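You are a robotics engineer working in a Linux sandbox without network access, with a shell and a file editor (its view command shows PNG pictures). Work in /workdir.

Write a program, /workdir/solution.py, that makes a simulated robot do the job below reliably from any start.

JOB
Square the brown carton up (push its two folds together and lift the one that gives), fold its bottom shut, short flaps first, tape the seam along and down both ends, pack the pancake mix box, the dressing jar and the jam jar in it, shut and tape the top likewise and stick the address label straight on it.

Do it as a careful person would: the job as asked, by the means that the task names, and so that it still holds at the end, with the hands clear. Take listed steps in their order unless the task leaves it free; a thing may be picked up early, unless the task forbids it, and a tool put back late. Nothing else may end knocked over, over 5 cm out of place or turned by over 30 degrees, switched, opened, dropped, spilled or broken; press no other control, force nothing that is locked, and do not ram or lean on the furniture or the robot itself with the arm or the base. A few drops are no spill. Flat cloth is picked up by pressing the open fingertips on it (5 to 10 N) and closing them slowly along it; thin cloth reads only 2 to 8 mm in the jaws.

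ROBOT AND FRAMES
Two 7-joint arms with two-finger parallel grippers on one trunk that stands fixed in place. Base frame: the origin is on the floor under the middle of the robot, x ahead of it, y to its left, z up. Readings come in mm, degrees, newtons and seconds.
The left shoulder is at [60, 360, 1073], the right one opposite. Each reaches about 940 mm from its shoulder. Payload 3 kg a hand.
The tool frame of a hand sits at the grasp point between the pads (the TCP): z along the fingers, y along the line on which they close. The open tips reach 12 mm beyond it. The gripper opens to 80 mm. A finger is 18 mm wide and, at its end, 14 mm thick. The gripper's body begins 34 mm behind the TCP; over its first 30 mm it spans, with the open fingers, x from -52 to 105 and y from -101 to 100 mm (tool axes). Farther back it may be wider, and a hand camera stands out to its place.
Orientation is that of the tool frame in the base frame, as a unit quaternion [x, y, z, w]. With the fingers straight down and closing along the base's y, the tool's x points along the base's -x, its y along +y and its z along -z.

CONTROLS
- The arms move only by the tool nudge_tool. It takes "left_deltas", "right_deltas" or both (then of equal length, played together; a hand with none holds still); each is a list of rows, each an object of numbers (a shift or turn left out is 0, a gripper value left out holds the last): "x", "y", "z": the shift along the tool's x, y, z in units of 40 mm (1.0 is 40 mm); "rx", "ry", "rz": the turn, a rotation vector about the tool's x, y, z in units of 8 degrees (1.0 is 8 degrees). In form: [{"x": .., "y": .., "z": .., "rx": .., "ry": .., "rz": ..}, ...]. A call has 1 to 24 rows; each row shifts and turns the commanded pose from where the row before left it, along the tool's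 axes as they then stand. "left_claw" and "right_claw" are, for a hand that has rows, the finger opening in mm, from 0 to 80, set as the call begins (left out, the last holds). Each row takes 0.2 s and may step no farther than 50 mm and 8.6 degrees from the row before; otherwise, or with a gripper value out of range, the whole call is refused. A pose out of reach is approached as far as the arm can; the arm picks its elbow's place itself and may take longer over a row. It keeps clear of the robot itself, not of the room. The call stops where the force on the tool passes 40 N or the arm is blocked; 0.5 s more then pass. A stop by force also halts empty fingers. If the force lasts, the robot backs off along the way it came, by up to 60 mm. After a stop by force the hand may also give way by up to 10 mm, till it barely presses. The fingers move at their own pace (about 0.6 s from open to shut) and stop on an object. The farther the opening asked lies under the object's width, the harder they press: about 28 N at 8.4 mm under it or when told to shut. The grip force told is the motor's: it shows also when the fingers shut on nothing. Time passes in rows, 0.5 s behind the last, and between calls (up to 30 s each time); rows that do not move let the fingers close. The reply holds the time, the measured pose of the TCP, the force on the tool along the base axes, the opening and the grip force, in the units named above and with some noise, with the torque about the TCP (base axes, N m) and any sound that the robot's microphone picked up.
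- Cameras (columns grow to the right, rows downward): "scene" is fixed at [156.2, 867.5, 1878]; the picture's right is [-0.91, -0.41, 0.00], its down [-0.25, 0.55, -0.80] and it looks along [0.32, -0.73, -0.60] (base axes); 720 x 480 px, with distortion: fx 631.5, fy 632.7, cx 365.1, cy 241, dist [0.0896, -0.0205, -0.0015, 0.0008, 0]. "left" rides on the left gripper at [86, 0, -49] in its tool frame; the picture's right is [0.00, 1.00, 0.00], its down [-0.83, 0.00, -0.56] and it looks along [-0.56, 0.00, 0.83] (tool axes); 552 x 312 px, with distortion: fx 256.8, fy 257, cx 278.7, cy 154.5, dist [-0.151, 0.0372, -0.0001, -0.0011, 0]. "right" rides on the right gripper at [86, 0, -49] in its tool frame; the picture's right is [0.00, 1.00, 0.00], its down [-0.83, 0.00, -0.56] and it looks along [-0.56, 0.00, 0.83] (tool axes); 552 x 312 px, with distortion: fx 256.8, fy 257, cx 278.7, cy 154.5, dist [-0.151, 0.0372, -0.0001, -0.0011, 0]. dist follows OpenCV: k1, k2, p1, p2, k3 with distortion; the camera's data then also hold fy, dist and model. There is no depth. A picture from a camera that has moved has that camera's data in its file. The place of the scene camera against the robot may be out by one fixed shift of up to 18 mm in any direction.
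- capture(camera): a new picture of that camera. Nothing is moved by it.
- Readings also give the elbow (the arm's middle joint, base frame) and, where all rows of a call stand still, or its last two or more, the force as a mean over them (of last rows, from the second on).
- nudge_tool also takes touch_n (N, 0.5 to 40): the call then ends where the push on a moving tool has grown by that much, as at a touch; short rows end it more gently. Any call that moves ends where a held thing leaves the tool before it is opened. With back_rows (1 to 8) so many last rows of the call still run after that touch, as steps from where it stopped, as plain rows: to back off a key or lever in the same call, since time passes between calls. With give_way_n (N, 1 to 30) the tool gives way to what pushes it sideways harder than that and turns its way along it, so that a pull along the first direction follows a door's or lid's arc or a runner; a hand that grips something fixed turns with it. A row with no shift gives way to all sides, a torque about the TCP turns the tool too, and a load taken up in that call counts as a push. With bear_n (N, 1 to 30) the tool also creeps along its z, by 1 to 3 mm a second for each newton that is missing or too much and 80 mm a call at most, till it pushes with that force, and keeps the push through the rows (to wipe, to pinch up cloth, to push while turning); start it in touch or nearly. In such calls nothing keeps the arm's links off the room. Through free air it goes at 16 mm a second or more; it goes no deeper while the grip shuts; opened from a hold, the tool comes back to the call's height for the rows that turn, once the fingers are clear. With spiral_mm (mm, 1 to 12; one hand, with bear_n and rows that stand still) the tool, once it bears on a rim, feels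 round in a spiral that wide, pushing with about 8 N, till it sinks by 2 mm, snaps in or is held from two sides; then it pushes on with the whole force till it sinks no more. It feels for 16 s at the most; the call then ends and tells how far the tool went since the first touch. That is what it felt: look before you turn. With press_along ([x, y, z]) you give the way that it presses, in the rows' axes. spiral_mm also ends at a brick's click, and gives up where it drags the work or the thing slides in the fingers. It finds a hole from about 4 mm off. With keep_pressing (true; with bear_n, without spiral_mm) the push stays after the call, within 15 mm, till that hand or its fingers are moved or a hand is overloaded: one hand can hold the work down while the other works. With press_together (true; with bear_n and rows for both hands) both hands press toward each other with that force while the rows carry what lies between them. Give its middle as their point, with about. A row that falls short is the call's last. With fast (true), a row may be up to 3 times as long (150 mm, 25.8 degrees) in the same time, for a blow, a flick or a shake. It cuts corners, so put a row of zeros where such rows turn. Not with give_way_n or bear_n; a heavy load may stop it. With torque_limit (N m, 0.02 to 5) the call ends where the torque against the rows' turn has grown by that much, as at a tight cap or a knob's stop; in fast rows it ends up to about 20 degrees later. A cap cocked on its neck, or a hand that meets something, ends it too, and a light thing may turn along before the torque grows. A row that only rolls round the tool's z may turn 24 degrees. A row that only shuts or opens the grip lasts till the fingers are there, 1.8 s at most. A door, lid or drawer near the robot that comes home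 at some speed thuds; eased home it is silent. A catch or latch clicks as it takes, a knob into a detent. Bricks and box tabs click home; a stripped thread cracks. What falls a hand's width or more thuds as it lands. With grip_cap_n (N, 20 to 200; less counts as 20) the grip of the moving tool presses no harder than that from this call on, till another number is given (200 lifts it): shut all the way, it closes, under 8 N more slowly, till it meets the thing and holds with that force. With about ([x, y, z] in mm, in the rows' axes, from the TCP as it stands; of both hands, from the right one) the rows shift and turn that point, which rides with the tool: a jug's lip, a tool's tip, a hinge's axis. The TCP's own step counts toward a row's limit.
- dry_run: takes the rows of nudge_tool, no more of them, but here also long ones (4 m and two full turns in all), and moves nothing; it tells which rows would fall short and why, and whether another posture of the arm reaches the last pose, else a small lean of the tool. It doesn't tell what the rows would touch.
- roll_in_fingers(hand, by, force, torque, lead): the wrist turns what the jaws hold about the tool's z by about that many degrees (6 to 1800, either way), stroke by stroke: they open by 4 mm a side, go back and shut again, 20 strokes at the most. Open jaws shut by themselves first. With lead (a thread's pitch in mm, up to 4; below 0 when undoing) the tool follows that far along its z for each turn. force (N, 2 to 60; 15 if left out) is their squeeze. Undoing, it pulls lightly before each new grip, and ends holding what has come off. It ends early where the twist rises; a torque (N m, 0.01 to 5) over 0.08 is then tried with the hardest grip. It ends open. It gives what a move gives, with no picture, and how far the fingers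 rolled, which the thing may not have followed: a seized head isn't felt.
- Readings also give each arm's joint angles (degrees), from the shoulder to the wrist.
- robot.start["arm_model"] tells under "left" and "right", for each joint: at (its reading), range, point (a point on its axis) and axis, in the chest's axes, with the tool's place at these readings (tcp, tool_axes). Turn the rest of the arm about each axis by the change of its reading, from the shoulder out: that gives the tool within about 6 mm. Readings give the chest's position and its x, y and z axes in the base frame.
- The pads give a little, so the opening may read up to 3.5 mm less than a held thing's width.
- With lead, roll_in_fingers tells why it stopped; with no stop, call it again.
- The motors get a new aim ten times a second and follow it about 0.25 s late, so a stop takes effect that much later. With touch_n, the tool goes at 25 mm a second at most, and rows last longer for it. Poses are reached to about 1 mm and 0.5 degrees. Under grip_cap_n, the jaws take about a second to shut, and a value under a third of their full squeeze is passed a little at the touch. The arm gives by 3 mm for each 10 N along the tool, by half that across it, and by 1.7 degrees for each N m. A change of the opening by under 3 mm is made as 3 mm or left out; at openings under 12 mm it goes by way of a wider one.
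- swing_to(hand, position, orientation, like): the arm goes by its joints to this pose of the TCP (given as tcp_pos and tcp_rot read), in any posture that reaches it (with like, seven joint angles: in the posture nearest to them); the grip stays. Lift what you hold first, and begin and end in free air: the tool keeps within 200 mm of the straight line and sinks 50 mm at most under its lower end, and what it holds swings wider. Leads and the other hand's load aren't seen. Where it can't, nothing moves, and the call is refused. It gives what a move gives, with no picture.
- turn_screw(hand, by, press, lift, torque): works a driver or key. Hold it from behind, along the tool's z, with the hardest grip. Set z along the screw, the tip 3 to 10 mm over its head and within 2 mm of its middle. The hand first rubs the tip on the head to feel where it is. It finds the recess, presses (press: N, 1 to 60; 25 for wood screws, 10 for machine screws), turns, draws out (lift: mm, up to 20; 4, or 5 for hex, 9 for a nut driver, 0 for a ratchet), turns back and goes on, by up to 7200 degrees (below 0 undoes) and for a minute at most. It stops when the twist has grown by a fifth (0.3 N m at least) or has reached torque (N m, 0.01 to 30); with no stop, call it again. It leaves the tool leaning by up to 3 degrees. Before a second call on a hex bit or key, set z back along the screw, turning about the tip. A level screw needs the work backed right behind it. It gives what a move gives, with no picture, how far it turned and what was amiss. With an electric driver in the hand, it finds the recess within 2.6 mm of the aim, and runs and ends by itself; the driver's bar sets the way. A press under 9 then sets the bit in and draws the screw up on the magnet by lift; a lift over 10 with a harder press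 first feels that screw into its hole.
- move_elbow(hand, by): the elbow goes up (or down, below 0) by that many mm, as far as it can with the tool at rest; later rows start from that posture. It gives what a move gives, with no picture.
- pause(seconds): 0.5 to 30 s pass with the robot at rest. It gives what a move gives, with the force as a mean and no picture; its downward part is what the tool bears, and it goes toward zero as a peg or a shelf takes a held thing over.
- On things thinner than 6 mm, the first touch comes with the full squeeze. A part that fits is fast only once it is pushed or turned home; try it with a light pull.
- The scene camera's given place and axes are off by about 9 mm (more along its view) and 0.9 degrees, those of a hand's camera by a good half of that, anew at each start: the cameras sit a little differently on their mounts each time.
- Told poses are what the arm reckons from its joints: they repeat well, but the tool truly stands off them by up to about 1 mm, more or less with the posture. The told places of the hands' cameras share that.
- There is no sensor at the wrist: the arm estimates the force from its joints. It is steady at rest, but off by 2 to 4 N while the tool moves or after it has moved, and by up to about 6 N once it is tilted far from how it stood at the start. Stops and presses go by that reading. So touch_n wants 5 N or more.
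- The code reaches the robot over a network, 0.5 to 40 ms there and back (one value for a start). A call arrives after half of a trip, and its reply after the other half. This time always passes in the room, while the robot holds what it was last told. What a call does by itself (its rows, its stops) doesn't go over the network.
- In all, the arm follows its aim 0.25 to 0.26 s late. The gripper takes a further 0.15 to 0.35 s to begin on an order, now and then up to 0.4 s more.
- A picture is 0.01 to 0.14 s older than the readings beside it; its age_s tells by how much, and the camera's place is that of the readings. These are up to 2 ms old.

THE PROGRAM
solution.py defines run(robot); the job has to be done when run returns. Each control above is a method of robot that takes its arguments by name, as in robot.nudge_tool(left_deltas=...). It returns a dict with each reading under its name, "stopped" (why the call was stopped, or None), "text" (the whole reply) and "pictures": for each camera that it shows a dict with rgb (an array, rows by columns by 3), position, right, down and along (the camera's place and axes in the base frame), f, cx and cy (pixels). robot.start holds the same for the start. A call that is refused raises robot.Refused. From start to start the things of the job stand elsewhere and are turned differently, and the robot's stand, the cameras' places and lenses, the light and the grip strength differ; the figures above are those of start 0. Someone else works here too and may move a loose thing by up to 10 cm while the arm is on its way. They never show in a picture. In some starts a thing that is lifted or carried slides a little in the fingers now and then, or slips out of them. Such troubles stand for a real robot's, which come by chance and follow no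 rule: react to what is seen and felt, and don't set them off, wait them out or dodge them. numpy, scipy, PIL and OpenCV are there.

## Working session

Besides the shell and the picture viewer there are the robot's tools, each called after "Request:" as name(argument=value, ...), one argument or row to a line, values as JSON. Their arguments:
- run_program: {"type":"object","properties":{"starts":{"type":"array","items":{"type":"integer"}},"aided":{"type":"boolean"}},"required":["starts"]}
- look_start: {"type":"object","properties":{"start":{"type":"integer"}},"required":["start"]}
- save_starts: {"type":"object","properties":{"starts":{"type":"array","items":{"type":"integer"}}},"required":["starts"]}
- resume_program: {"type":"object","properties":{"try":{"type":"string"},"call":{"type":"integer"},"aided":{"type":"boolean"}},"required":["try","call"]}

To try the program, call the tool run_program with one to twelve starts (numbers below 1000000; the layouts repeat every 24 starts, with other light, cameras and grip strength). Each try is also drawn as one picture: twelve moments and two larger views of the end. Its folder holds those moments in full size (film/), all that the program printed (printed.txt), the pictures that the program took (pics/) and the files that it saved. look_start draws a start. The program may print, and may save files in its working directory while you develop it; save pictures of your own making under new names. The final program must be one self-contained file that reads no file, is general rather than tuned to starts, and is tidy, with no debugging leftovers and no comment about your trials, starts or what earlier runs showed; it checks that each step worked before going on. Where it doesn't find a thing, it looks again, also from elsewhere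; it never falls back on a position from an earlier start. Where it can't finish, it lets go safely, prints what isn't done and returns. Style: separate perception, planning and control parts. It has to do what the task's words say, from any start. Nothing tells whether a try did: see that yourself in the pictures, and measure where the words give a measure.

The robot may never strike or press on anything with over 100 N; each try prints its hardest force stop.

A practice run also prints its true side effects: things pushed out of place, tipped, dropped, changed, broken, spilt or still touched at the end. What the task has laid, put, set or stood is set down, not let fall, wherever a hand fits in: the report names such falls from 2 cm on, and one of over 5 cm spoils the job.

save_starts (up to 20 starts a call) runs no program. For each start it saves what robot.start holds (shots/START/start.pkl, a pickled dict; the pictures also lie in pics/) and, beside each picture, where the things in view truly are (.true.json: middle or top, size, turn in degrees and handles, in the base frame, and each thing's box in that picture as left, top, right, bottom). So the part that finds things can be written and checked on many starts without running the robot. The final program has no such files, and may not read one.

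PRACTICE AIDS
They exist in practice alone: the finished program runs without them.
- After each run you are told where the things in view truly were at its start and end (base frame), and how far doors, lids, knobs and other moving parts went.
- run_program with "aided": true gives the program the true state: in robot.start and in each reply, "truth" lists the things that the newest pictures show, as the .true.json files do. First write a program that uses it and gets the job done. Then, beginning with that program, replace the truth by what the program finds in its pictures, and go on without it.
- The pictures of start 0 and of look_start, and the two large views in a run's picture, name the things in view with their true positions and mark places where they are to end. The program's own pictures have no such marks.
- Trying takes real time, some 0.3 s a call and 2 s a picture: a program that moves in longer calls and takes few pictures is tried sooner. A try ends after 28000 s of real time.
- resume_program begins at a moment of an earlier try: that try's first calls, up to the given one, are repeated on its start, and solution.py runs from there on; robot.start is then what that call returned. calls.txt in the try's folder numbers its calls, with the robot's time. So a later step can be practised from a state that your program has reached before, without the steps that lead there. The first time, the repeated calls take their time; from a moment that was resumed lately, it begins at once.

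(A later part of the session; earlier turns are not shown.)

```bash
cd /workdir; cat src/10_geometry.py src/15_things.py src/20_pictures.py
```

```text
"""Square up a flat carton, tape its bottom, pack three goods, tape its top and label it.

Parts: geometry, perception, planning, control.  Units: mm, degrees, newtons; base frame.
"""
import functools
import itertools
import math

import cv2
import numpy as np

# =============================================================================================
# Geometry
# =============================================================================================

X, Y, Z = np.eye(3)
HANDS = ('left', 'right')
OTHER = {'left': 'right', 'right': 'left'}


class Trouble(Exception):
    """A step did not work out."""


def vec(*values):
    return np.array(values, float)


def unit(v):
    return np.asarray(v, float) / np.linalg.norm(v)


def level(v):
    return vec(v[0], v[1], 0)


def sin(degrees):
    return math.sin(math.radians(degrees))


def cos(degrees):
    return math.cos(math.radians(degrees))


def wrap(degrees, period=360):
    return (degrees + period / 2) % period - period / 2


def ramp(x, xs, ys):
    return float(np.interp(x, xs, ys))


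def span(first, last, step):
    return np.linspace(first, last, 1 + max(1, math.ceil(abs(last - first) / step)))


def heading(degrees):
    return vec(cos(degrees), sin(degrees), 0)


def bearing(v):
    return math.degrees(math.atan2(v[1], v[0]))


def from_rotvec(radians):
    return cv2.Rodrigues(np.asarray(radians, float))[0]


def to_rotvec(R):
    return cv2.Rodrigues(np.ascontiguousarray(R))[0].ravel()


def turn(axis, degrees):
    return from_rotvec(unit(axis) * math.radians(degrees))


def axes(z, x):
    """The rotation with this z axis whose x axis is nearest to x."""
    z = unit(z)
    x = unit(x - z * (z @ x))
    return np.column_stack([x, np.cross(z, x), z])


def leaning(camera_side, degrees):
    """Fingers down, the camera toward camera_side and raised by leaning the hand away from it."""
    side = unit(level(camera_side))
    return axes(side * sin(degrees) - Z * cos(degrees), side * cos(degrees) + Z * sin(degrees))


DOWN = leaning(-X, 0)


class Pose:
    """A place and an orientation."""

    def __init__(self, p, R=np.eye(3)):
        self.p, self.R = np.asarray(p, float), R

    @staticmethod
    def upright(p, yaw):
        return Pose(p, turn(Z, yaw))

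    @staticmethod
    def touching(point, R, tip):
        """The pose with orientation R whose own point tip lies at point."""
        return Pose(point - R @ tip, R)

    x = property(lambda self: self.R[:, 0])
    y = property(lambda self: self.R[:, 1])
    z = property(lambda self: self.R[:, 2])
    yaw = property(lambda self: bearing(self.x))

    def __matmul__(self, other):
        return Pose(self.p + self.R @ other.p, self.R @ other.R)

    def inverse(self):
        return Pose(-self.R.T @ self.p, self.R.T)

    def at(self, x, y, z):
        return self.p + self.R @ (x, y, z)

    def outer(self, points):
        return np.asarray(points) @ self.R.T + self.p

    def inner(self, points):
        return (np.asarray(points) - self.p) @ self.R

    def moved(self, shift):
        return Pose(self.p + shift, self.R)

    def raised(self, by):
        return self.moved(Z * by)

    def at_height(self, z):
        return self.raised(z - self.p[2])

    def backed(self, by):
        return self.moved(-self.z * by)

    def angle_to(self, other):
        return math.degrees(np.linalg.norm(to_rotvec(self.R.T @ other.R)))

    def distance_to(self, other):
        return float(np.linalg.norm(self.p - other.p))

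    def toward(self, other, share):
        return Pose(self.p + (other.p - self.p) * share, self.R @ from_rotvec(to_rotvec(self.R.T @ other.R) * share))


def subdivide(paths, step, swivel):
    """Fills in equally long lists of poses, in step with each other; their first poses are left out."""
    filled = [[] for _ in paths]
    for k in range(1, len(paths[0])):
        count = max(max(1, math.ceil(path[k - 1].distance_to(path[k]) / step - 1e-3),
                        math.ceil(path[k - 1].angle_to(path[k]) / swivel - 1e-3)) for path in paths)
        for path, out in zip(paths, filled):
            out += [path[k - 1].toward(path[k], i / count) for i in range(1, count + 1)]
    return filled


class Solid:
    """A block: the pose of its middle and its size.  Fingers and loads may come close to a support."""

    def __init__(self, pose, size, support=False):
        self.pose, self.half, self.support = pose, np.asarray(size, float) / 2, support

    def placed(self, pose):
        return Solid(pose @ self.pose, 2 * self.half, self.support)

    def corners(self):
        return self.pose.outer(np.array(list(itertools.product((-1, 1), repeat=3))) * self.half)

    def distance(self, points):
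        out = np.abs(self.pose.inner(points)) - self.half
        return np.linalg.norm(np.maximum(out, 0), axis=-1) + np.minimum(out.max(axis=-1), 0)

    def surface(self, spacing=25):
        """Points all over the block's faces."""
        ticks = [np.linspace(-h, h, 1 + math.ceil(2 * h / spacing)) for h in self.half]
        grid = np.stack(np.meshgrid(*ticks), -1).reshape(-1, 3)
        return self.pose.outer(grid[(np.abs(grid) >= self.half - 1e-6).any(axis=1)])


def block(x, y, z, support=False):
    """The solid between these limits along each axis."""
    limits = np.array([x, y, z], float)
    return Solid(Pose(limits.mean(axis=1)), np.abs(limits[:, 1] - limits[:, 0]), support)


def clearance(points, solids, radii=0):
    """The least distance from balls to solids, along the last axis of the balls."""
    least = np.full(np.shape(points)[:-2], 999.0)
    for solid in solids:
        least = np.minimum(least, (solid.distance(points) - radii).min(axis=-1, initial=999))
    return least


# ---------------------------------------------------------------------------------------------
# The shapes of the things
# ---------------------------------------------------------------------------------------------

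CARD, LENGTH, WIDTH, FLAP = 3.5, 210, 150, 75.5
LONG_HINGE, SHORT_HINGE = 50.5, 47.0            # from the middle of the walls
RIGHT, FAR, LEFT, NEAR = range(4)               # the walls; left and right are the long ones
ON_FLAPS, ON_BOTTOM = LONG_HINGE + FLAP, LONG_HINGE + CARD / 2      # height of the middle over the table
SHUT = (90, 90, 90, 90)


class Carton:
    """The carton: x along its long walls, y across them, z toward the flaps that are worked on."""

    def __init__(self, pose, upper=(0, 0, 0, 0), lower=(0, 0, 0, 0), skew=90):
        self.pose, self.upper, self.lower, self.skew = pose, tuple(upper), tuple(lower), skew

    def changed(self, **values):
        return Carton(**{**vars(self), **values})

    def with_flap(self, wall, angle):
        return self.changed(upper=[angle if k == wall else old for k, old in enumerate(self.upper)])

    @staticmethod
    def lying(floor, skew):
        """The carton on the long wall whose middle is floor, with its z toward -x of floor."""
        return Carton(floor @ Pose((0, -cos(skew) * WIDTH / 2, sin(skew) * WIDTH / 2 + CARD), np.column_stack([-Y, Z, -X])), skew=skew)

    def sheared(self, skew):
        return self.changed(skew=skew) if self.stands() else Carton.lying(self.floor(), skew)

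    def stands(self):
        return self.pose.z[2] > 0.5

    def floor(self):
        """The frame on the table under a lying carton."""
        return self.pose @ Carton.lying(Pose((0, 0, 0)), self.skew).pose.inverse()

    def lid(self):
        """The frame in the middle of the upper face of the shut carton."""
        return self.pose @ Pose((0, 0, ON_BOTTOM))

    def wall(self, k):
        """The middle of a wall: y outward, z along the tube."""
        ring = [X * x * LENGTH / 2 + heading(self.skew) * y * WIDTH / 2 for x, y in ((-1, -1), (1, -1), (1, 1), (-1, 1))]
        along = unit(ring[(k + 1) % 4] - ring[k])
        outward = np.cross(along, Z)
        middle = (ring[k] + ring[(k + 1) % 4]) / 2 + outward * CARD / 2
        return self.pose @ Pose(middle, np.column_stack([-along, outward, Z]))

    def flap(self, k, angle=None, end=1):
        """The middle of a flap's hinge: y along its outer face's normal, z toward its free edge."""
        angle = (self.upper if end > 0 else self.lower)[k] if angle is None else angle
        hinge = SHORT_HINGE if k % 2 else LONG_HINGE
        return self.wall(k) @ Pose((0, 0, end * hinge), turn(Y, 90 - 90 * end) @ turn(X, angle))

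    def holds(self, place):
        return self.lower == SHUT and (np.abs(self.pose.inner(place.p)[:2]) < (LENGTH / 2, WIDTH / 2)).all()

    def solids(self):
        plates = []
        for k in range(4):
            half, hinge = (WIDTH / 2, SHORT_HINGE) if k % 2 else (LENGTH / 2, LONG_HINGE)
            plates.append(block((-half, half), (-CARD / 2, CARD / 2), (-hinge, hinge)).placed(self.wall(k)))
            plates += [block((2 - half, half - 2), (-CARD / 2, CARD / 2), (0, FLAP)).placed(self.flap(k, end=end))
                       for end in (1, -1)]
        return plates


# The other things have their frame on the table under their middle.
PANCAKE, DRESSING, JAM, GUN, FEEDER, LABEL, LEAFLET, TABLE, CARTON = (
    'pancake mix box', 'dressing jar', 'jam jar', 'tape gun', 'label feeder', 'label', 'leaflet', 'table', 'carton')
GOODS = (PANCAKE, DRESSING, JAM)
PANCAKE_SIZE, JAR_RADIUS, JAR_HEIGHT = (105, 54, 42), 25, 65
GUN_HUB, GUN_ROLLER, GUN_GRIP = vec(37.5, 12.5, 53), vec(141.5, -49, 27), vec(-42, -17, 29)
ROLLER_RADIUS, HANDLE_WIDTH = 12.5, 22
FEEDER_HEIGHT, LABEL_LENGTH, LABEL_WIDTH = 75, 114, 76
LABEL_END = vec(-83, 0, FEEDER_HEIGHT)          # the middle of the label's free end, in the feeder's frame
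TABLE_DEPTH, TABLE_WIDTH = 499, 935             # x of the table points from its near edge to the wall
BEFORE_ROBOT = Pose((780, -260, 740))           # where the table is looked for, at the height of its top
JAR_SHAPE = [Solid(Pose((0, 0, JAR_HEIGHT / 2), turn(Z, angle)), (2 * JAR_RADIUS, 26, JAR_HEIGHT)) for angle in (0, 60, 120)]
SHAPES = {
    PANCAKE: [Solid(Pose((0, 0, PANCAKE_SIZE[2] / 2)), PANCAKE_SIZE)],
    DRESSING: JAR_SHAPE,
    JAM: JAR_SHAPE,
    GUN: [Solid(Pose(GUN_HUB * (1, 1, 0) + 28 * Z, turn(Z, angle)), (106, 54, 56)) for angle in (0, 60, 120)]
    + [block((-153, -20), (-29, -5), (12, 46)), block((70, 154), (-62, -18), (0, 54))],
    FEEDER: [block((-59, 59), (-60, 60), (0, FEEDER_HEIGHT)), block((-84, 0), (-38, 38), (FEEDER_HEIGHT - 3, FEEDER_HEIGHT + 3))],
    LEAFLET: [Solid(Pose((-14, 0, 145), turn(Y, 19.5)), (14, 420, 310)), block((-68, 68), (-210, 210), (0, 25))],
    TABLE: [block((-TABLE_DEPTH / 2, TABLE_DEPTH / 2), (-TABLE_WIDTH / 2, TABLE_WIDTH / 2), (-60, 0), support=True),
            block((TABLE_DEPTH / 2, 900), (-2000, 2000), (-740, 1500))],
}


class Room:
    """What is known to stand where."""

    def __init__(self):
        self.places = {}
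        self.carton = None

    def solids(self, *but):
        found = [solid.placed(pose) for name, pose in self.places.items() if name not in but for solid in SHAPES[name]]
        return found + (self.carton.solids() if self.carton and CARTON not in but else [])


# =============================================================================================
# Perception: pictures, and outlines that are fitted to them
# =============================================================================================

GREY, BROWN, YELLOW, GREEN, RED, ORANGE, WHITE, DARK, CREAM, ANY = range(10)
COLOURS = {             # hue, saturation, and brightness against the table's: limits for none, full, full, none
    GREY: (None, (-1, 0, 0.09, 0.16), (0.4, 0.6, 1.25, 1.5)),
    BROWN: ((14, 23, 42, 50), (0.22, 0.33, 0.72, 0.85), (0.1, 0.25, 8, 9)),
    YELLOW: ((37, 43, 60, 68), (0.3, 0.45, 1, 2), (0.6, 0.9, 8, 9)),
    GREEN: ((70, 90, 150, 170), (0.08, 0.18, 1, 2), (0.1, 0.25, 8, 9)),
    RED: ((-25, -14, 10, 18), (0.3, 0.45, 1, 2), (0.3, 0.6, 8, 9)),
    ORANGE: ((14, 21, 38, 45), (0.5, 0.62, 1, 2), (0.5, 0.8, 8, 9)),
    WHITE: (None, (-1, 0, 0.1, 0.2), (1.05, 1.25, 8, 9)),
    DARK: (None, (-1, 0, 0.3, 0.5), (-1, 0, 0.6, 0.8)),
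    CREAM: (None, (0, 0.04, 0.25, 0.35), (0.8, 1.05, 8, 9)),
    ANY: (None, None, None),
}


def shifted(pose, change, about=None):
    """A pose shifted along x and y and turned about the upright through a point."""
    about, spin = pose.p if about is None else about, turn(Z, change[2])
    return Pose(about + spin @ (pose.p - about) + level(change), spin @ pose.R)


class Outline:
    """Points on the edges of faces, each with the edge's direction, the way into the face and the face's colour."""

    def __init__(self, points, along, inward, colours):
        self.points, self.along, self.inward, self.colours = points, along, inward, colours

    @staticmethod
    def join(outlines):
        return Outline(*(np.concatenate(parts) for parts in zip(*(vars(outline).values() for outline in outlines))))

    @staticmethod
    def lines(corners, colour, spacing=9, normal=Z):
        """Edges from corner to corner, anticlockwise round a face."""
        edges = []
        for a, b in zip(np.array(corners[:-1], float), np.array(corners[1:], float)):
            count = max(2, round(np.linalg.norm(b - a) / spacing))
            along = np.tile(unit(b - a), (count, 1))
            edges.append(Outline(a + np.outer((np.arange(count) + 0.5) / count, b - a), along, np.cross(normal, along), np.full(count, colour)))
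        return Outline.join(edges)

    @staticmethod
    def rectangle(x, y, z, colour, spacing=9):
        return Outline.lines([(x[i], y[j], z) for i, j in ((0, 0), (1, 0), (1, 1), (0, 1), (0, 0))], colour, spacing)

    @staticmethod
    def circle(middle, radius, colour, count=28):
        outward = np.array([heading(360 * k / count) for k in range(count)])
        return Outline(middle + radius * outward, np.cross(Z, outward), -outward, np.full(count, colour))

    def placed(self, pose):
        return Outline(pose.outer(self.points), self.along @ pose.R.T, self.inward @ pose.R.T, self.colours)

    def part(self, chosen):
        return Outline(*(values[chosen] for values in vars(self).values()))


class View:
    """A picture of a hand's camera, with its colours measured against the table's grey."""

    def __init__(self, picture, mount, table_points):
        left, _, right = np.linalg.svd(np.column_stack([picture[axis] for axis in ('right', 'down', 'along')]))
        self.told = Pose(picture['position'], left @ right)
        self.camera = self.told @ mount
        self.focus, self.middle = vec(picture['f'], picture['fy']), vec(picture['cx'], picture['cy'])
        self.lens = picture['dist']
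        self.rgb = cv2.GaussianBlur(picture['rgb'].astype(np.float32), (0, 0), 0.7)
        self.clear = self.mask(picture['hiding'])
        self.rgb /= self.table_colour(table_points)
        hue, saturation, brightness = cv2.split(cv2.cvtColor(self.rgb, cv2.COLOR_RGB2HSV))
        self.shares = np.ones((len(COLOURS), *hue.shape), np.float32) * self.clear
        for colour, limits in COLOURS.items():
            for values, limit in zip((wrap(hue), saturation, brightness), limits):
                self.shares[colour] *= np.interp(values, limit, (0, 1, 1, 0)) if limit else 1

    def project(self, points, camera=None):
        local = (camera or self.camera).inner(points)
        flat = np.clip(local[..., :2] / np.maximum(local[..., 2:], 1), -3, 3)
        x, y, (k1, k2, p1, p2, k3) = flat[..., 0], flat[..., 1], self.lens
        r = x * x + y * y
        radial = 1 + r * (k1 + r * (k2 + r * k3))
        bent = np.stack([x * radial + 2 * p1 * x * y + p2 * (r + 2 * x * x), y * radial + p1 * (r + 2 * y * y) + 2 * p2 * x * y], -1)
        return bent * self.focus + self.middle

    def scale(self, points):
        """Pixels to the mm."""
        return self.focus[0] / np.maximum((points - self.camera.p) @ self.camera.z, 40)

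    def mask(self, balls):
        """1 where the picture is not hidden by these balls."""
        clear = np.zeros(self.rgb.shape[:2], np.float32)
        clear[3:-3, 3:-3] = 1
        for ball in balls[self.camera.inner(balls[:, :3])[:, 2] > balls[:, 3]]:
            rim = Pose(ball[:3], axes(ball[:3] - self.camera.p, self.camera.y)).outer(Outline.circle(0 * Z, ball[3] + 2, ANY).points)
            cv2.fillPoly(clear, [self.project(rim).astype(np.int32)], 0)
        return clear

    def pixel(self, uv):
        return (np.clip(uv[..., 1] + 0.5, 0, self.rgb.shape[0] - 1).astype(int),
                np.clip(uv[..., 0] + 0.5, 0, self.rgb.shape[1] - 1).astype(int))

    def share(self, colour, uv):
        return self.shares[(colour, *self.pixel(uv))]

    def table_colour(self, points):
        """The table is the coolest of the light surfaces at these points."""
        pixels = self.pixel(self.project(points))
        colours = self.rgb[pixels][self.clear[pixels] > 0] + 1
        if len(colours) < 30:
            colours = self.rgb[self.clear > 0][::50] + 1
        colours = colours[colours[:, 1] > 0.6 * np.percentile(colours[:, 1], 75)]
        coolness = colours[:, 2] / colours[:, 0]
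        return np.median(colours[coolness >= np.percentile(coolness, 95) - 0.06], axis=0)

    def shows(self, points, solids):
        """Which points are in the picture and not behind a solid."""
        shown = self.share(ANY, self.project(points)) > 0
        for solid in solids:
            start = solid.pose.inner(points)
            sight = solid.pose.inner(self.camera.p) - start + 1e-9
            cuts = np.array([(side * (solid.half - 0.6) - start) / sight for side in (-1, 1)])
            enters, leaves = cuts.min(axis=0).max(axis=1), cuts.max(axis=0).min(axis=1)
            shown &= (enters > leaves) | (leaves < 0) | (enters > 1)
        return shown

    def weights(self, points):
        """Edges that fall together in the picture share one weight."""
        uv = self.project(points).astype(np.float32)
        return 1 / np.exp(-np.square(uv[:, None] - uv).sum(axis=-1) / 50).sum(axis=1)

    def trace(self, points, along, inward):
        """Where edge points lie in the picture, and the ways out of their faces there."""
        uv = self.project(points)
        direction = self.project(points + along) - uv
        normal = direction[..., ::-1] * (1, -1) / (np.linalg.norm(direction, axis=-1, keepdims=True) + 1e-9)
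        return uv, normal * np.where((normal * (self.project(points + inward) - uv)).sum(axis=-1, keepdims=True) > 0, -1, 1)

    def evidence(self, points, along, inward, colours, slack):
        """How much each edge point has its colour within and another one without, slack mm from it."""
        uv, normal = self.trace(points, along, inward)
        across = normal * np.maximum(1.6, slack * self.scale(points))[..., None]
        within, without = self.rgb[self.pixel(uv - across)], self.rgb[self.pixel(uv + across)]
        contrast = np.abs(within - without).sum(axis=-1) / (within + without + 0.2).sum(axis=-1)
        return self.share(colours, uv - across) * self.share(ANY, uv + across) * np.tanh(contrast / 0.1)

    def unevenness(self, points):
        """How much the colours at some points of one face differ."""
        colours = self.rgb[self.pixel(self.project(points))]
        usual = np.median(colours, axis=0) if len(points) else np.ones(3)
        return np.tanh((np.abs(colours - usual).sum(axis=1) / usual.sum() / 0.25) ** 2) @ self.weights(points)

    def edges(self, outline, reach):
        """For each edge point the clearest edge within reach pixels: its place, its normal and how clear it is."""
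        uv, normal = self.trace(outline.points, outline.along, outline.inward)
        offsets = np.arange(-reach - 3, reach + 3.1, 0.5)
        line = uv[:, None] + normal[:, None] * offsets[:, None]
        profile = sum(cv2.remap(self.rgb, (line + normal[:, None, ::-1] * (aside, -aside)).astype(np.float32), None, cv2.INTER_LINEAR)
                      for aside in (-1.5, 0, 1.5))
        slope = np.linalg.norm(profile[:, 2:] - profile[:, :-2], axis=-1) / 3
        before, peak, after = slope[:, 4:-6], slope[:, 5:-5], slope[:, 6:-4]
        clearness = np.tanh(peak / 0.08) * (peak >= np.maximum(before, after)) * self.share(outline.colours[:, None], line[:, 2:-10])
        best = (np.arange(len(uv)), (clearness * (1 - 0.4 * (offsets[6:-6] / reach) ** 2)).argmax(axis=1))
        finer = (after - before)[best] / (4 * (2 * peak - before - after)[best] + 1e-9)
        return uv + normal * (offsets[6:-6][best[1]] + np.clip(finer, -0.25, 0.25))[:, None], normal, clearness[best]


def search(outline, about, views, shifts, turns, step, weights=1):
    """The change (x, y, turn about a point) with which an outline suits the views best; step is that of the shifts."""
    changes = np.array([(*shift[:2], angle) for shift in shifts for angle in turns], float)
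    steps = vec(step, step, turns[1] - turns[0] if len(turns) > 1 else 0)
    around = np.unique(np.array(list(itertools.product((-1, 0, 1), repeat=3))) * (steps > 0), axis=0)
    local = np.stack([outline.points - about, outline.along, outline.inward])

    def suits(changes):
        spins = np.array([turn(Z, angle).T for angle in changes[:, 2]])
        points, along, inward = local[:, None] @ spins
        points = points + about + (changes * (1, 1, 0))[:, None]
        return sum((view.evidence(points, along, inward, outline.colours, 0.8 * steps[0]) * weights).sum(axis=1) for view in views)
    while True:
        scores = np.concatenate([suits(changes[first:first + 2000]) for first in range(0, len(changes), 2000)])
        changes = changes[np.argsort(-scores)[:24]]
        if steps[0] <= 2.5:
            return changes[0]
        steps /= 2
        changes = np.unique((changes[:, None] + around * steps).reshape(-1, 3), axis=0)


def adjust(model, spreads, views, shown, reaches=(4, 3, 2, 2)):
    """Fits the changes of a model to the edges in the views, and tells for each view which edge points agree.

    model(changes) gives the outline and the cameras; shown tells which of its points each view shows."""
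    changes, spreads = np.zeros(len(spreads)), np.array(spreads, float)
    used = [k for k in range(len(views)) if shown[k].any()]
    for reach in reaches if used else ():
        outline, cameras = model(changes)
        for view, camera in zip(views, cameras):
            view.camera = camera
        found = [views[k].edges(outline.part(shown[k]), reach) for k in used]
        places, normals, clearness = (np.concatenate(parts) for parts in zip(*found))

        def misses(changes):
            outline, cameras = model(changes)
            return ((np.vstack([views[k].project(outline.points[shown[k]], cameras[k]) for k in used]) - places) * normals).sum(axis=1)
        miss = misses(changes)
        slopes = np.column_stack([misses(changes + 0.1 * one) - miss for one in np.eye(len(changes))]) / 0.1
        step = np.zeros(len(changes))
        for width in (reach, reach / 2, reach / 3, reach / 3):
            weights = clearness / (1 + ((miss + slopes @ step) / width) ** 2) ** 2
            step = -np.linalg.solve(slopes.T * weights @ slopes + np.diag(4 / spreads ** 2),
                                    slopes.T * weights @ miss + 4 * changes / spreads ** 2)
        changes = changes + step
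    agreeing = np.zeros(np.shape(shown), bool)
    if used:
        agreeing[np.array(shown)] = (clearness > 0.3) & (np.abs(miss + slopes @ step) < 1.5)
    return changes, agreeing
```

```bash
cd /workdir; cat src/25_eyes.py src/30_arms.py
```

```text
# =============================================================================================
# Perception: the things
# =============================================================================================

def jar_look(colour):
    return Outline.circle(62.8 * Z, 24.2, colour), JAR_HEIGHT * Z, colour, 0


def gun_outline():
    """The ring of the roll, the top of the handle and the end of the roller."""
    hub = vec(36.6, 10.7, 54.1)
    core = Outline.circle(hub, 38.1, ORANGE)
    handle = Outline.lines([(-34, -7.5, 43.5), (-151.4, -7.5, 43.5), (-151.4, -26.8, 43.5), (-34, -26.8, 43.5)], RED, 7)
    return Outline.join([Outline(core.points, core.along, -core.inward, core.colours), Outline.circle(hub, 53.6, ORANGE), handle,
                         Outline.circle(vec(141.6, -50.9, 54.2), 12, DARK, 10)])


LABEL_OUTLINE = Outline.rectangle((-58, 58), (-38.2, 38.2), 0.8, WHITE)
LABEL_MIDDLE = LABEL_END + X * LABEL_LENGTH / 2
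LOOKS = {               # each thing's outline, a point on it with its colour, and how far it may be turned on the table
    PANCAKE: (Outline.rectangle((-52.8, 52.8), (-27, 27), 40.7, YELLOW), PANCAKE_SIZE[2] * Z, YELLOW, 90),
    DRESSING: jar_look(GREEN),
    JAM: jar_look(RED),
    GUN: (gun_outline(), GUN_HUB, RED, 180),
    FEEDER: (LABEL_OUTLINE.placed(Pose(LABEL_MIDDLE)), LABEL_MIDDLE, WHITE, 75),
    LABEL: (LABEL_OUTLINE, 0 * Z, WHITE, 90),
    LEAFLET: (Outline.lines([(-5, 210, 190), (-69.6, 210, 5), (-69.6, -210, 5), (-5, -210, 190)], CREAM, 20, vec(-0.94, 0, 0.33)),
              vec(-30, 0, 90), ANY, 20),
    TABLE: (Outline.rectangle((-TABLE_DEPTH / 2, TABLE_DEPTH / 2), (-TABLE_WIDTH / 2, TABLE_WIDTH / 2), 0, GREY, 45), 0 * Z, ANY, 60),
}


FLAP_FACE = np.array([(x, face * CARD / 2, z) for x in range(-60, 61, 20) for z in (12, 29, 46, 63) for face in (-1, 1)])


@functools.lru_cache()
def plate_outline(wall, flap):
    """Both faces of a wall, or of a flap without its hinge."""
    half, height = (WIDTH / 2, SHORT_HINGE) if wall % 2 else (LENGTH / 2, LONG_HINGE)
    corners = ([(2 - half, 0), (2 - half, FLAP), (half - 2, FLAP), (half - 2, 0)] if flap
               else [(-half, -height), (-half, height), (half, height), (half, -height), (-half, -height)])
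    return Outline.join([Outline.lines([(x, face * CARD / 2, z) for x, z in corners], BROWN, 12, Y) for face in (-1, 1)])


def carton_outline(carton):
    """The walls and the upper flaps, and the lower ones too while it lies."""
    ends = (1,) if carton.stands() else (1, -1)
    return Outline.join([plate_outline(k, False).placed(carton.wall(k)) for k in range(4)]
                        + [plate_outline(k, True).placed(carton.flap(k, end=end)) for k in range(4) for end in ends])


def grid(reach_x, reach_y, step):
    return np.array([(x, y, 0) for x in np.arange(-(reach_x // step), reach_x // step + 1) * step
                     for y in np.arange(-(reach_y // step), reach_y // step + 1) * step], float)


class Eyes:
    """Keeps the room up to date from the pictures of the hands' cameras."""

    def __init__(self, room):
        self.room = room
        self.mounts = dict.fromkeys(HANDS, Pose((0, 0, 0)))

    def view(self, picture):
        table = self.room.places.get(TABLE, BEFORE_ROBOT)
        return View(picture, self.mounts[picture['hand']], table.outer(grid(TABLE_DEPTH / 2 - 10, TABLE_WIDTH / 2 - 10, 12)))

    def outline(self, name, thing):
        return carton_outline(thing) if name == CARTON else LOOKS[name][0].placed(thing)

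    def shown(self, name, thing, view):
        """Which points of a thing's outline a view should show.  The red and green edges are round and show only as contours."""
        outline = self.outline(name, thing)
        solids = self.room.solids(name, TABLE) + (thing.solids() if name == CARTON else [])
        contour = (outline.inward * (outline.points - view.camera.p)).sum(axis=1) < 15
        return view.shows(outline.points, solids) & (contour | ~np.isin(outline.colours, (RED, GREEN)))

    @staticmethod
    def convincing(shown, agreeing, least=0.45):
        return agreeing.sum() >= max(9, least * np.sum(shown))

    def spots(self, views, colour, height, step):
        """The points over the table at which some view shows a colour."""
        points = self.room.places[TABLE].outer(grid(TABLE_DEPTH / 2, TABLE_WIDTH / 2, step)) * (1, 1, 0) + height * Z
        return points[np.max([view.share(colour, view.project(points)) for view in views], axis=0) > 0.5]

    def seek(self, name, views, guess, reach=2000, step=8):
        """Looks for a thing within reach of a guessed place.  Returns its place, or None."""
        outline, anchor, colour, freedom = LOOKS[name]
        about = guess.outer(anchor)
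        shifts = grid(reach, reach, step) if colour == ANY else self.spots(views, colour, about[2], step) - about
        shifts = shifts[np.linalg.norm(shifts, axis=1) <= reach]
        if not len(shifts):
            return None
        turns = span(-freedom, freedom, math.degrees(1.4 * step / np.linalg.norm(outline.points - anchor, axis=1).max())) if freedom else [0]
        place = shifted(guess, search(outline.placed(guess), about, views, shifts, turns, step), about)
        shown, cameras = [self.shown(name, place, view) for view in views], [view.camera for view in views]
        change, agreeing = adjust(lambda change: (outline.placed(shifted(place, change)), cameras), (9, 9, 5 if freedom else 0.01), views, shown)
        self.report(name, shifted(place, change), views, shown, agreeing)
        return shifted(place, change) if self.convincing(shown, agreeing, 0.25 if len(views) > 1 else 0.45) else None

    def report(self, *_):
        pass

    def survey(self, pictures):
        """Finds what it can of the table and the things on it.  Returns whether that is all of them."""
        places, table = self.room.places, self.seek(TABLE, [self.view(picture) for picture in pictures], BEFORE_ROBOT, 330, 36)
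        if table is None:
            return False
        places[TABLE] = table
        views = [self.view(picture) for picture in pictures]
        found = {LEAFLET: self.seek(LEAFLET, views, table @ Pose((TABLE_DEPTH / 2 - 70, TABLE_WIDTH / 4, 0)), 130, 16)}
        found.update({name: self.seek(name, views, table) for name in (FEEDER, GUN, *GOODS)})
        places.update({name: place for name, place in found.items() if place})
        self.room.carton = self.seek_flat(views, Carton.lying(table, 2), 60)
        return all(found.values()) and self.room.carton is not None

    def seek_flat(self, views, guess, freedom):
        """Looks for the flat carton all over the table."""
        about = guess.floor().at(0, -WIDTH / 2, 2 * CARD)
        shifts = self.spots(views, BROWN, about[2], 20) - about
        if not len(shifts):
            return None
        rim = Outline.rectangle((-ON_FLAPS, ON_FLAPS), (-LENGTH / 2 - WIDTH, LENGTH / 2), 2 * CARD, BROWN, 25).placed(guess.floor())
        change = search(rim, about, views, shifts, span(-freedom, freedom, 6), 20)
        return self.fit_carton(guess.changed(pose=shifted(guess.pose, change, about)), views)

    def calibrate(self, pictures):
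        """Finds how the right camera truly sits on its mount, so that all things agree in all pictures."""
        views, room = [self.view(picture) for picture in pictures], self.room
        things, mount = {**room.places, CARTON: room.carton}, self.mounts['right']

        def changed(changes):
            moved = {name: thing.changed(pose=shifted(thing.pose, change)) if name == CARTON else shifted(thing, change)
                     for (name, thing), change in zip(things.items(), changes[6:].reshape(-1, 3))}
            return moved, mount @ Pose(changes[:3], from_rotvec(np.radians(changes[3:6])))

        def model(changes):
            moved, mount = changed(changes)
            return Outline.join([self.outline(*item) for item in moved.items()]), [view.told @ mount for view in views]
        shown = [np.concatenate([self.shown(name, thing, view) for name, thing in things.items()]) for view in views]
        spreads = [5] * 3 + [0.6] * 3 + [value for name in things for value in (9, 9, 0.01 if name in (DRESSING, JAM) else 3)]
        changes, agreeing = adjust(model, spreads, views, shown, (12, 10, 8, 6, 4, 3, 2, 2))
        moved, self.mounts['right'] = changed(changes)
        self.report('all', model(changes)[0], views, shown, agreeing)
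        room.carton = moved.pop(CARTON)
        room.places.update(moved)

    def locate(self, name, picture, reach=170):
        place = self.seek(name, [self.view(picture)], self.room.places[name], reach, 6)
        if place:
            self.room.places[name] = place
        return place is not None

    def glance(self, view):
        """Notes where things have gone that a view should show and does not."""
        for name, place in self.room.places.items():
            shown = self.shown(name, place, view)
            if name != TABLE and shown.mean() > 0.4 and not self.room.carton.holds(place):
                outline = self.outline(name, place).part(shown)
                if view.evidence(outline.points, outline.along, outline.inward, outline.colours, 6).mean() < 0.35:
                    found = self.seek(name, [view], place, 130)
                    if found and found.distance_to(place) > 12:
                        self.room.places[name] = found

    def fit_carton(self, carton, views):
        """The carton near a guess that suits the views best, or None."""
        flaps, skew = carton.stands() and carton.upper != SHUT, carton.skew > 10 and SHUT not in (carton.upper, carton.lower)
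        cameras = [view.camera for view in views]

        def changed(changes):
            moved = carton.changed(pose=shifted(carton.pose, changes), upper=carton.upper + changes[3:7] * flaps)
            return moved.sheared(carton.skew + changes[7] * skew)
        shown = [self.shown(CARTON, carton, view) for view in views]
        changes, agreeing = adjust(lambda changes: (carton_outline(changed(changes)), cameras), (9, 9, 4, 6, 6, 6, 6, 5), views, shown)
        self.report(CARTON, changed(changes), views, shown, agreeing)
        return changed(changes) if self.convincing(shown, agreeing, 0.25) else None

    def suits(self, carton, view):
        """How well a view bears out those edges of a carton that it should show."""
        outline = carton_outline(carton).part(self.shown(CARTON, carton, view))
        return (view.evidence(outline.points, outline.along, outline.inward, outline.colours, 2) - 0.25) @ view.weights(outline.points)

    def seek_carton(self, carton, view, reach, step):
        outline = carton_outline(carton).part(self.shown(CARTON, carton, view))
        turns = span(-reach / 5, reach / 5, step / 2.5)
        change = search(outline, carton.pose.p, [view], grid(reach, reach, step), turns, step, view.weights(outline.points))
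        return carton.changed(pose=shifted(carton.pose, change))

    def seek_flaps(self, carton, view):
        """The carton with the angles of the flaps that suit a view best."""
        walls, angles = ((LEFT, RIGHT), range(0, 61, 4)) if carton.upper == SHUT else ((LEFT, RIGHT, FAR, NEAR), range(-81, 91, 3))
        for wall in walls if carton.stands() else ():
            def score(guess):
                face = guess.flap(wall).outer(FLAP_FACE)
                return (self.suits(guess, view) - view.unevenness(face[view.shows(face, guess.solids())]) / 2
                        - abs(guess.upper[wall] - self.room.carton.upper[wall]) / 15)
            carton = max((carton.with_flap(wall, angle) for angle in (carton.upper[wall], *angles)), key=score)
        return carton

    def inspect(self, picture):
        """Finds the carton near where, and about as, it is expected."""
        carton, view = self.room.carton, self.view(picture)
        if carton.skew < 10:
            found = self.seek_flat([view], carton, 30)
        else:
            skews = (range(2, 135, 11) if not carton.stands() else range(74, 107, 8) if max(carton.upper + carton.lower) < 20
                     else [carton.skew])
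            guesses = [self.seek_carton(carton.sheared(skew), view, 110, 10) for skew in skews]
            guess = max(guesses, key=lambda guess: self.suits(guess, view) - abs(guess.skew - carton.skew) / 10)
            found = self.fit_carton(self.seek_carton(self.seek_flaps(guess, view), view, 10, 5), [view])
        if found:
            self.room.carton = found
            self.glance(view)
        return found is not None
# =============================================================================================
# Planning: the arms
# =============================================================================================

TIP_CAMERA_SIDE, TIP_FAR_SIDE = vec(9, 0, 12), vec(-9, 0, 12)      # edges of the fingertips, tool frame
HAND_BALLS = np.array(                                             # x, y, z, radius in the tool frame
    [(0, y, -56, 24) for y in range(-80, 81, 20)]
    + [(0, -45, -85, 30), (0, 0, -85, 32), (0, 45, -85, 30), (-38, 0, -58, 19), (-38, 0, -72, 19),
       (88, 0, -62, 25), (52, 0, -75, 15), (0, 0, -125, 46), (0, -55, -122, 32), (0, 55, -122, 32),
       (0, 0, -170, 48), (0, 0, -210, 54)], float)
STRAIGHT_ELBOW = 30            # the fourth joint's reading when the arm is stretched
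ENOUGH_MARGIN = 22             # degrees from the joints' limits beyond which nothing is gained
ENOUGH_ROOM = 25               # mm from obstacles beyond which nothing is gained
STRIDE = 35, 9                 # mm and degrees between the poses at which a path is checked
NO_LOAD = np.zeros((0, 4))


def finger_balls(opening):
    return np.array([(0, side * (opening / 2 + out), z, radius) for side in (-1, 1)
                     for out, z, radius in ((7, 3, 9), (9, -10, 11), (13, -24, 13))], float)


class Arm:
    """The kinematics of one arm, worked out for many postures at once."""

    def __init__(self, model, chest):
        self.zero = np.array(model['at'], float)
        self.limits = np.array(model['range'], float)
        self.limits[3, 0] = STRAIGHT_ELBOW
        self.points = chest.outer(model['point'])
        self.axes = np.array([unit(chest.R @ axis) for axis in model['axis']])
        self.tool = chest @ Pose(model['tcp'], np.array(model['tool_axes'], float).T)
        self.cross = np.array([np.cross(np.eye(3), axis) for axis in self.axes])
        self.shoulder = self.points[0]

    def chain(self, q):
        """The tool's places and orientations, and the joints' points and axes."""
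        angles = np.radians(q - self.zero)[:, :, None, None]
        spins = np.eye(3) + np.sin(angles) * self.cross + (1 - np.cos(angles)) * (self.cross @ self.cross)
        R, t = np.broadcast_to(np.eye(3), (len(q), 3, 3)), np.zeros((len(q), 3))
        points, directions = np.empty((len(q), 7, 3)), np.empty((len(q), 7, 3))
        for i in range(7):
            points[:, i], directions[:, i] = R @ self.points[i] + t, R @ self.axes[i]
            R = R @ spins[:, i]
            t = points[:, i] - R @ self.points[i]
        return R @ self.tool.p + t, R @ self.tool.R, points, directions

    def nearer(self, q, pose):
        """The least joint motion toward a pose, and how far off the tool was (mm)."""
        p, R, points, directions = self.chain(q)
        Q = pose.R @ R.transpose(0, 2, 1)
        spin = np.stack([Q[:, 2, 1] - Q[:, 1, 2], Q[:, 0, 2] - Q[:, 2, 0], Q[:, 1, 0] - Q[:, 0, 1]], 1) / 2
        size = np.linalg.norm(spin, axis=1) + 1e-12
        spin *= (np.arctan2(size, (np.trace(Q, axis1=1, axis2=2) - 1) / 2) / size)[:, None]
        error = np.hstack([(pose.p - p) / 300, spin])
        J = np.concatenate([np.cross(directions, p[:, None] - points) / 300, directions], 2)
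        step = np.degrees(J @ np.linalg.solve(J.transpose(0, 2, 1) @ J + 4e-4 * np.eye(6), error[:, :, None]))[:, :, 0]
        step *= np.minimum(1, 25 / (np.abs(step).max(axis=1, keepdims=True) + 1e-9))
        return q + step, 300 * np.linalg.norm(error, axis=1)

    def postures(self, pose, count=90):
        """Different postures that reach a pose."""
        q = np.random.RandomState(0).uniform(self.limits[:, 0] * 0.85, self.limits[:, 1] * 0.85, (count, 7))
        q[:, 1], q[:, 3] = np.abs(q[:, 1]) * 0.8, 100
        for _ in range(32):
            q, off = self.nearer(q, pose)
            q = np.clip(q, self.limits[:, 0] + 4, self.limits[:, 1] - 4)
        kept = []
        for posture in q[off < 1]:
            if all(np.abs(posture - other).max() > 8 for other in kept):
                kept.append(posture)
        return np.array(kept).reshape(-1, 7)

    def follow(self, q, path):
        """The postures along a path (steps, postures, joints) and each one's least margin to the limits."""
        trail, lost = [q], np.zeros(len(q), bool)
        for pose in subdivide([path], *STRIDE)[0]:
            for _ in range(3):
                q, off = self.nearer(q, pose)
            lost |= (off > 3) | (np.abs(q - trail[-1]).max(axis=1) > 35)
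            trail.append(q)
            if lost.all():
                break
        trail = np.array(trail)
        return trail, np.where(lost, -99, self.margin(trail).min(axis=0))

    def margin(self, q):
        return np.minimum(q - self.limits[:, 0], self.limits[:, 1] - q).min(axis=-1)

    def balls(self, q, extra=NO_LOAD):
        """The middles and radii of balls that cover forearm, wrist, hand and what rides on the tool."""
        p, R, points, directions = self.chain(q)
        riding = np.vstack([HAND_BALLS, extra])
        elbow, wrist, across = points[:, 3], points[:, 5], directions[:, 5]
        links = [(wrist, 58), (wrist + 70 * across, 52), (wrist + (elbow - wrist) * 0.25 + 60 * across, 48),
                 ((elbow + wrist) / 2, 62), (wrist + (elbow - wrist) * 0.75, 66), (elbow, 80)]
        middles = np.concatenate([np.stack([middle for middle, _ in links], 1),
                                  p[:, None] + riding[:, :3] @ R.transpose(0, 2, 1)], 1)
        return middles, np.concatenate([[radius for _, radius in links], riding[:, 3]])

    def sweep(self, q, path):
        """The arm's balls at each pose of a path that it follows from one posture."""
        trail = self.follow(q, path)[0][:, 0]
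        return self.balls(trail[np.minimum(np.arange(len(path)), len(trail) - 1)])

    def room(self, trail, solids, extra=NO_LOAD, other=None):
        """For each posture's trail, the least distance to the solids and to the other arm's balls (still or in step)."""
        middles, radii = self.balls(trail.reshape(-1, 7), extra)
        own = len(radii) - len(extra)
        least = np.minimum(clearance(middles, [solid for solid in solids if not solid.support], radii),
                           clearance(middles[:, :own], [solid for solid in solids if solid.support], radii[:own]))
        least, middles = least.reshape(trail.shape[:2]), middles.reshape(*trail.shape[:2], -1, 3)
        for k, radius in enumerate(other[1] if other else ()):
            apart = np.linalg.norm(middles - other[0][:, None, None, k], axis=-1) - radii - radius
            least = np.minimum(least, apart.min(axis=-1))
        return least.min(axis=0)

    def rate(self, q, path, solids, extra=NO_LOAD, other=None):
        """How well each posture follows a path; at 0 it meets a limit or an obstacle."""
        if not len(q):
            return np.zeros(0)
        trail, margin = self.follow(q, path)
        score = np.minimum(margin, ENOUGH_MARGIN)
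        able = margin > 0
        if able.any():
            room = self.room(trail[:, able], solids, extra, other)
            score[able] = np.minimum(score[able], 3 + room) + np.minimum(room, ENOUGH_ROOM) / 10 + score[able] / 10
        return score

    def best_rating(self, path, solids=(), extra=NO_LOAD):
        return self.rate(self.postures(path[0]), path, solids, extra).max(initial=-99)


def tilt_and_twist(R):
    """An orientation as a tilt from straight down (rotation vector) and a twist about the fingers."""
    axis = np.cross(-Z, R[:, 2])
    size = np.linalg.norm(axis)
    tilt = axis / size * math.atan2(size, -R[2, 2]) if size > 1e-9 else np.zeros(3)
    return tilt, bearing((DOWN.T @ from_rotvec(-tilt) @ R)[:, 0])


def crossings(start, end):
    """Ways from one pose to another that keep the fingers as low as they can, twisting either way round."""
    (tilt0, twist0), (tilt1, twist1) = tilt_and_twist(start.R), tilt_and_twist(end.R)
    short = wrap(twist1 - twist0)
    for twist in (short, short - math.copysign(360, short)):
        if abs(twist) < 320:
            count = max(3, math.ceil(abs(twist) / 30))
            yield [Pose(start.p + (end.p - start.p) * share,
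                        from_rotvec(tilt0 + (tilt1 - tilt0) * share) @ DOWN @ turn(Z, twist0 + twist * share))
                   for share in np.linspace(0, 1, count + 1)]


class Routes:
    """Finds ways through free air for one arm, from where it stands."""

    HEIGHTS = (0, 960, 1040, 1120, 1200)
    GOOD = 18

    def __init__(self, arm, q, start, solids, extra, other):
        self.arm, self.q, self.start = arm, q, start
        self.solids, self.extra, self.other = solids, extra, other

    def toward(self, goal, rate):
        """Yields (poses before a swing, the swing's posture or None, poses after), the best first.

        rate tells how good the postures are in which the arm may arrive."""
        found, tried = [], set()
        for height in self.HEIGHTS:
            lifted, hover = (pose.at_height(max(height, pose.p[2])) for pose in (self.start, goal))
            if (lifted.p[2], hover.p[2]) in tried:
                continue
            tried.add((lifted.p[2], hover.p[2]))
            for crossing in self.direct(lifted, hover):
                way = crossing + [goal]
                rating, q = self.travel(self.q, [self.start] + way)
                if rating[0] > 0:
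                    rating = min(rating[0], rate(q)[0])
                    if rating >= self.GOOD:
                        yield [], None, way
                    else:
                        found.append((rating, ([], None, way)))
            if 1000 < height < 1200:
                found += self.swings(lifted, hover, goal, rate)
        found.sort(key=lambda entry: -entry[0])
        yield from (route for rating, route in found[:8] if rating > 0)

    def direct(self, lifted, hover):
        """Straight crossings, then ones that bend toward the robot, to the arm's own side or away from the robot."""
        outward = unit(level((lifted.p + hover.p) / 2 - self.arm.shoulder))
        aside = np.cross(Z, outward) * np.sign(self.arm.shoulder[1])
        for bend in (0 * Z, -110 * outward, 160 * aside, 70 * outward, 160 * aside - 110 * outward):
            for crossing in crossings(lifted, hover):
                shares = np.linspace(0, 1, len(crossing))
                yield [pose.moved(bend * sin(180 * share)) for pose, share in zip(crossing, shares)]

    def travel(self, q, way):
        """Rates a way through free air.  Where it starts or ends near something, it may stay that near."""
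        trail, margin = self.arm.follow(q, way)
        if (margin <= 0).all():
            return margin, trail[-1]
        return np.minimum(np.minimum(margin + 8, 30), self.clearness(trail)), trail[-1]

    def clearness(self, trail):
        room, *ends = (self.arm.room(part, self.solids, self.extra, self.other) for part in (trail, trail[:1], trail[-1:]))
        return np.where(room >= np.maximum(np.minimum(*ends), -8) - 1, 30, room - 6)

    def swings(self, lifted, hover, goal, rate):
        rating, q = self.travel(self.q, [self.start, lifted])
        postures = self.arm.postures(hover)
        if rating[0] <= 0 or not len(postures):
            return []
        ratings, arrived = self.travel(postures, [hover, goal])
        ratings = np.minimum(ratings, rate(arrived))
        trail = q + (postures - q) * np.linspace(0, 1, 25)[:, None, None]
        ratings = np.minimum(ratings, self.clearness(trail) - 8) - np.abs(postures - q).max(axis=1) / 60
        return [(rating, ([lifted], posture, [hover, goal])) for rating, posture in zip(ratings, postures)]
```

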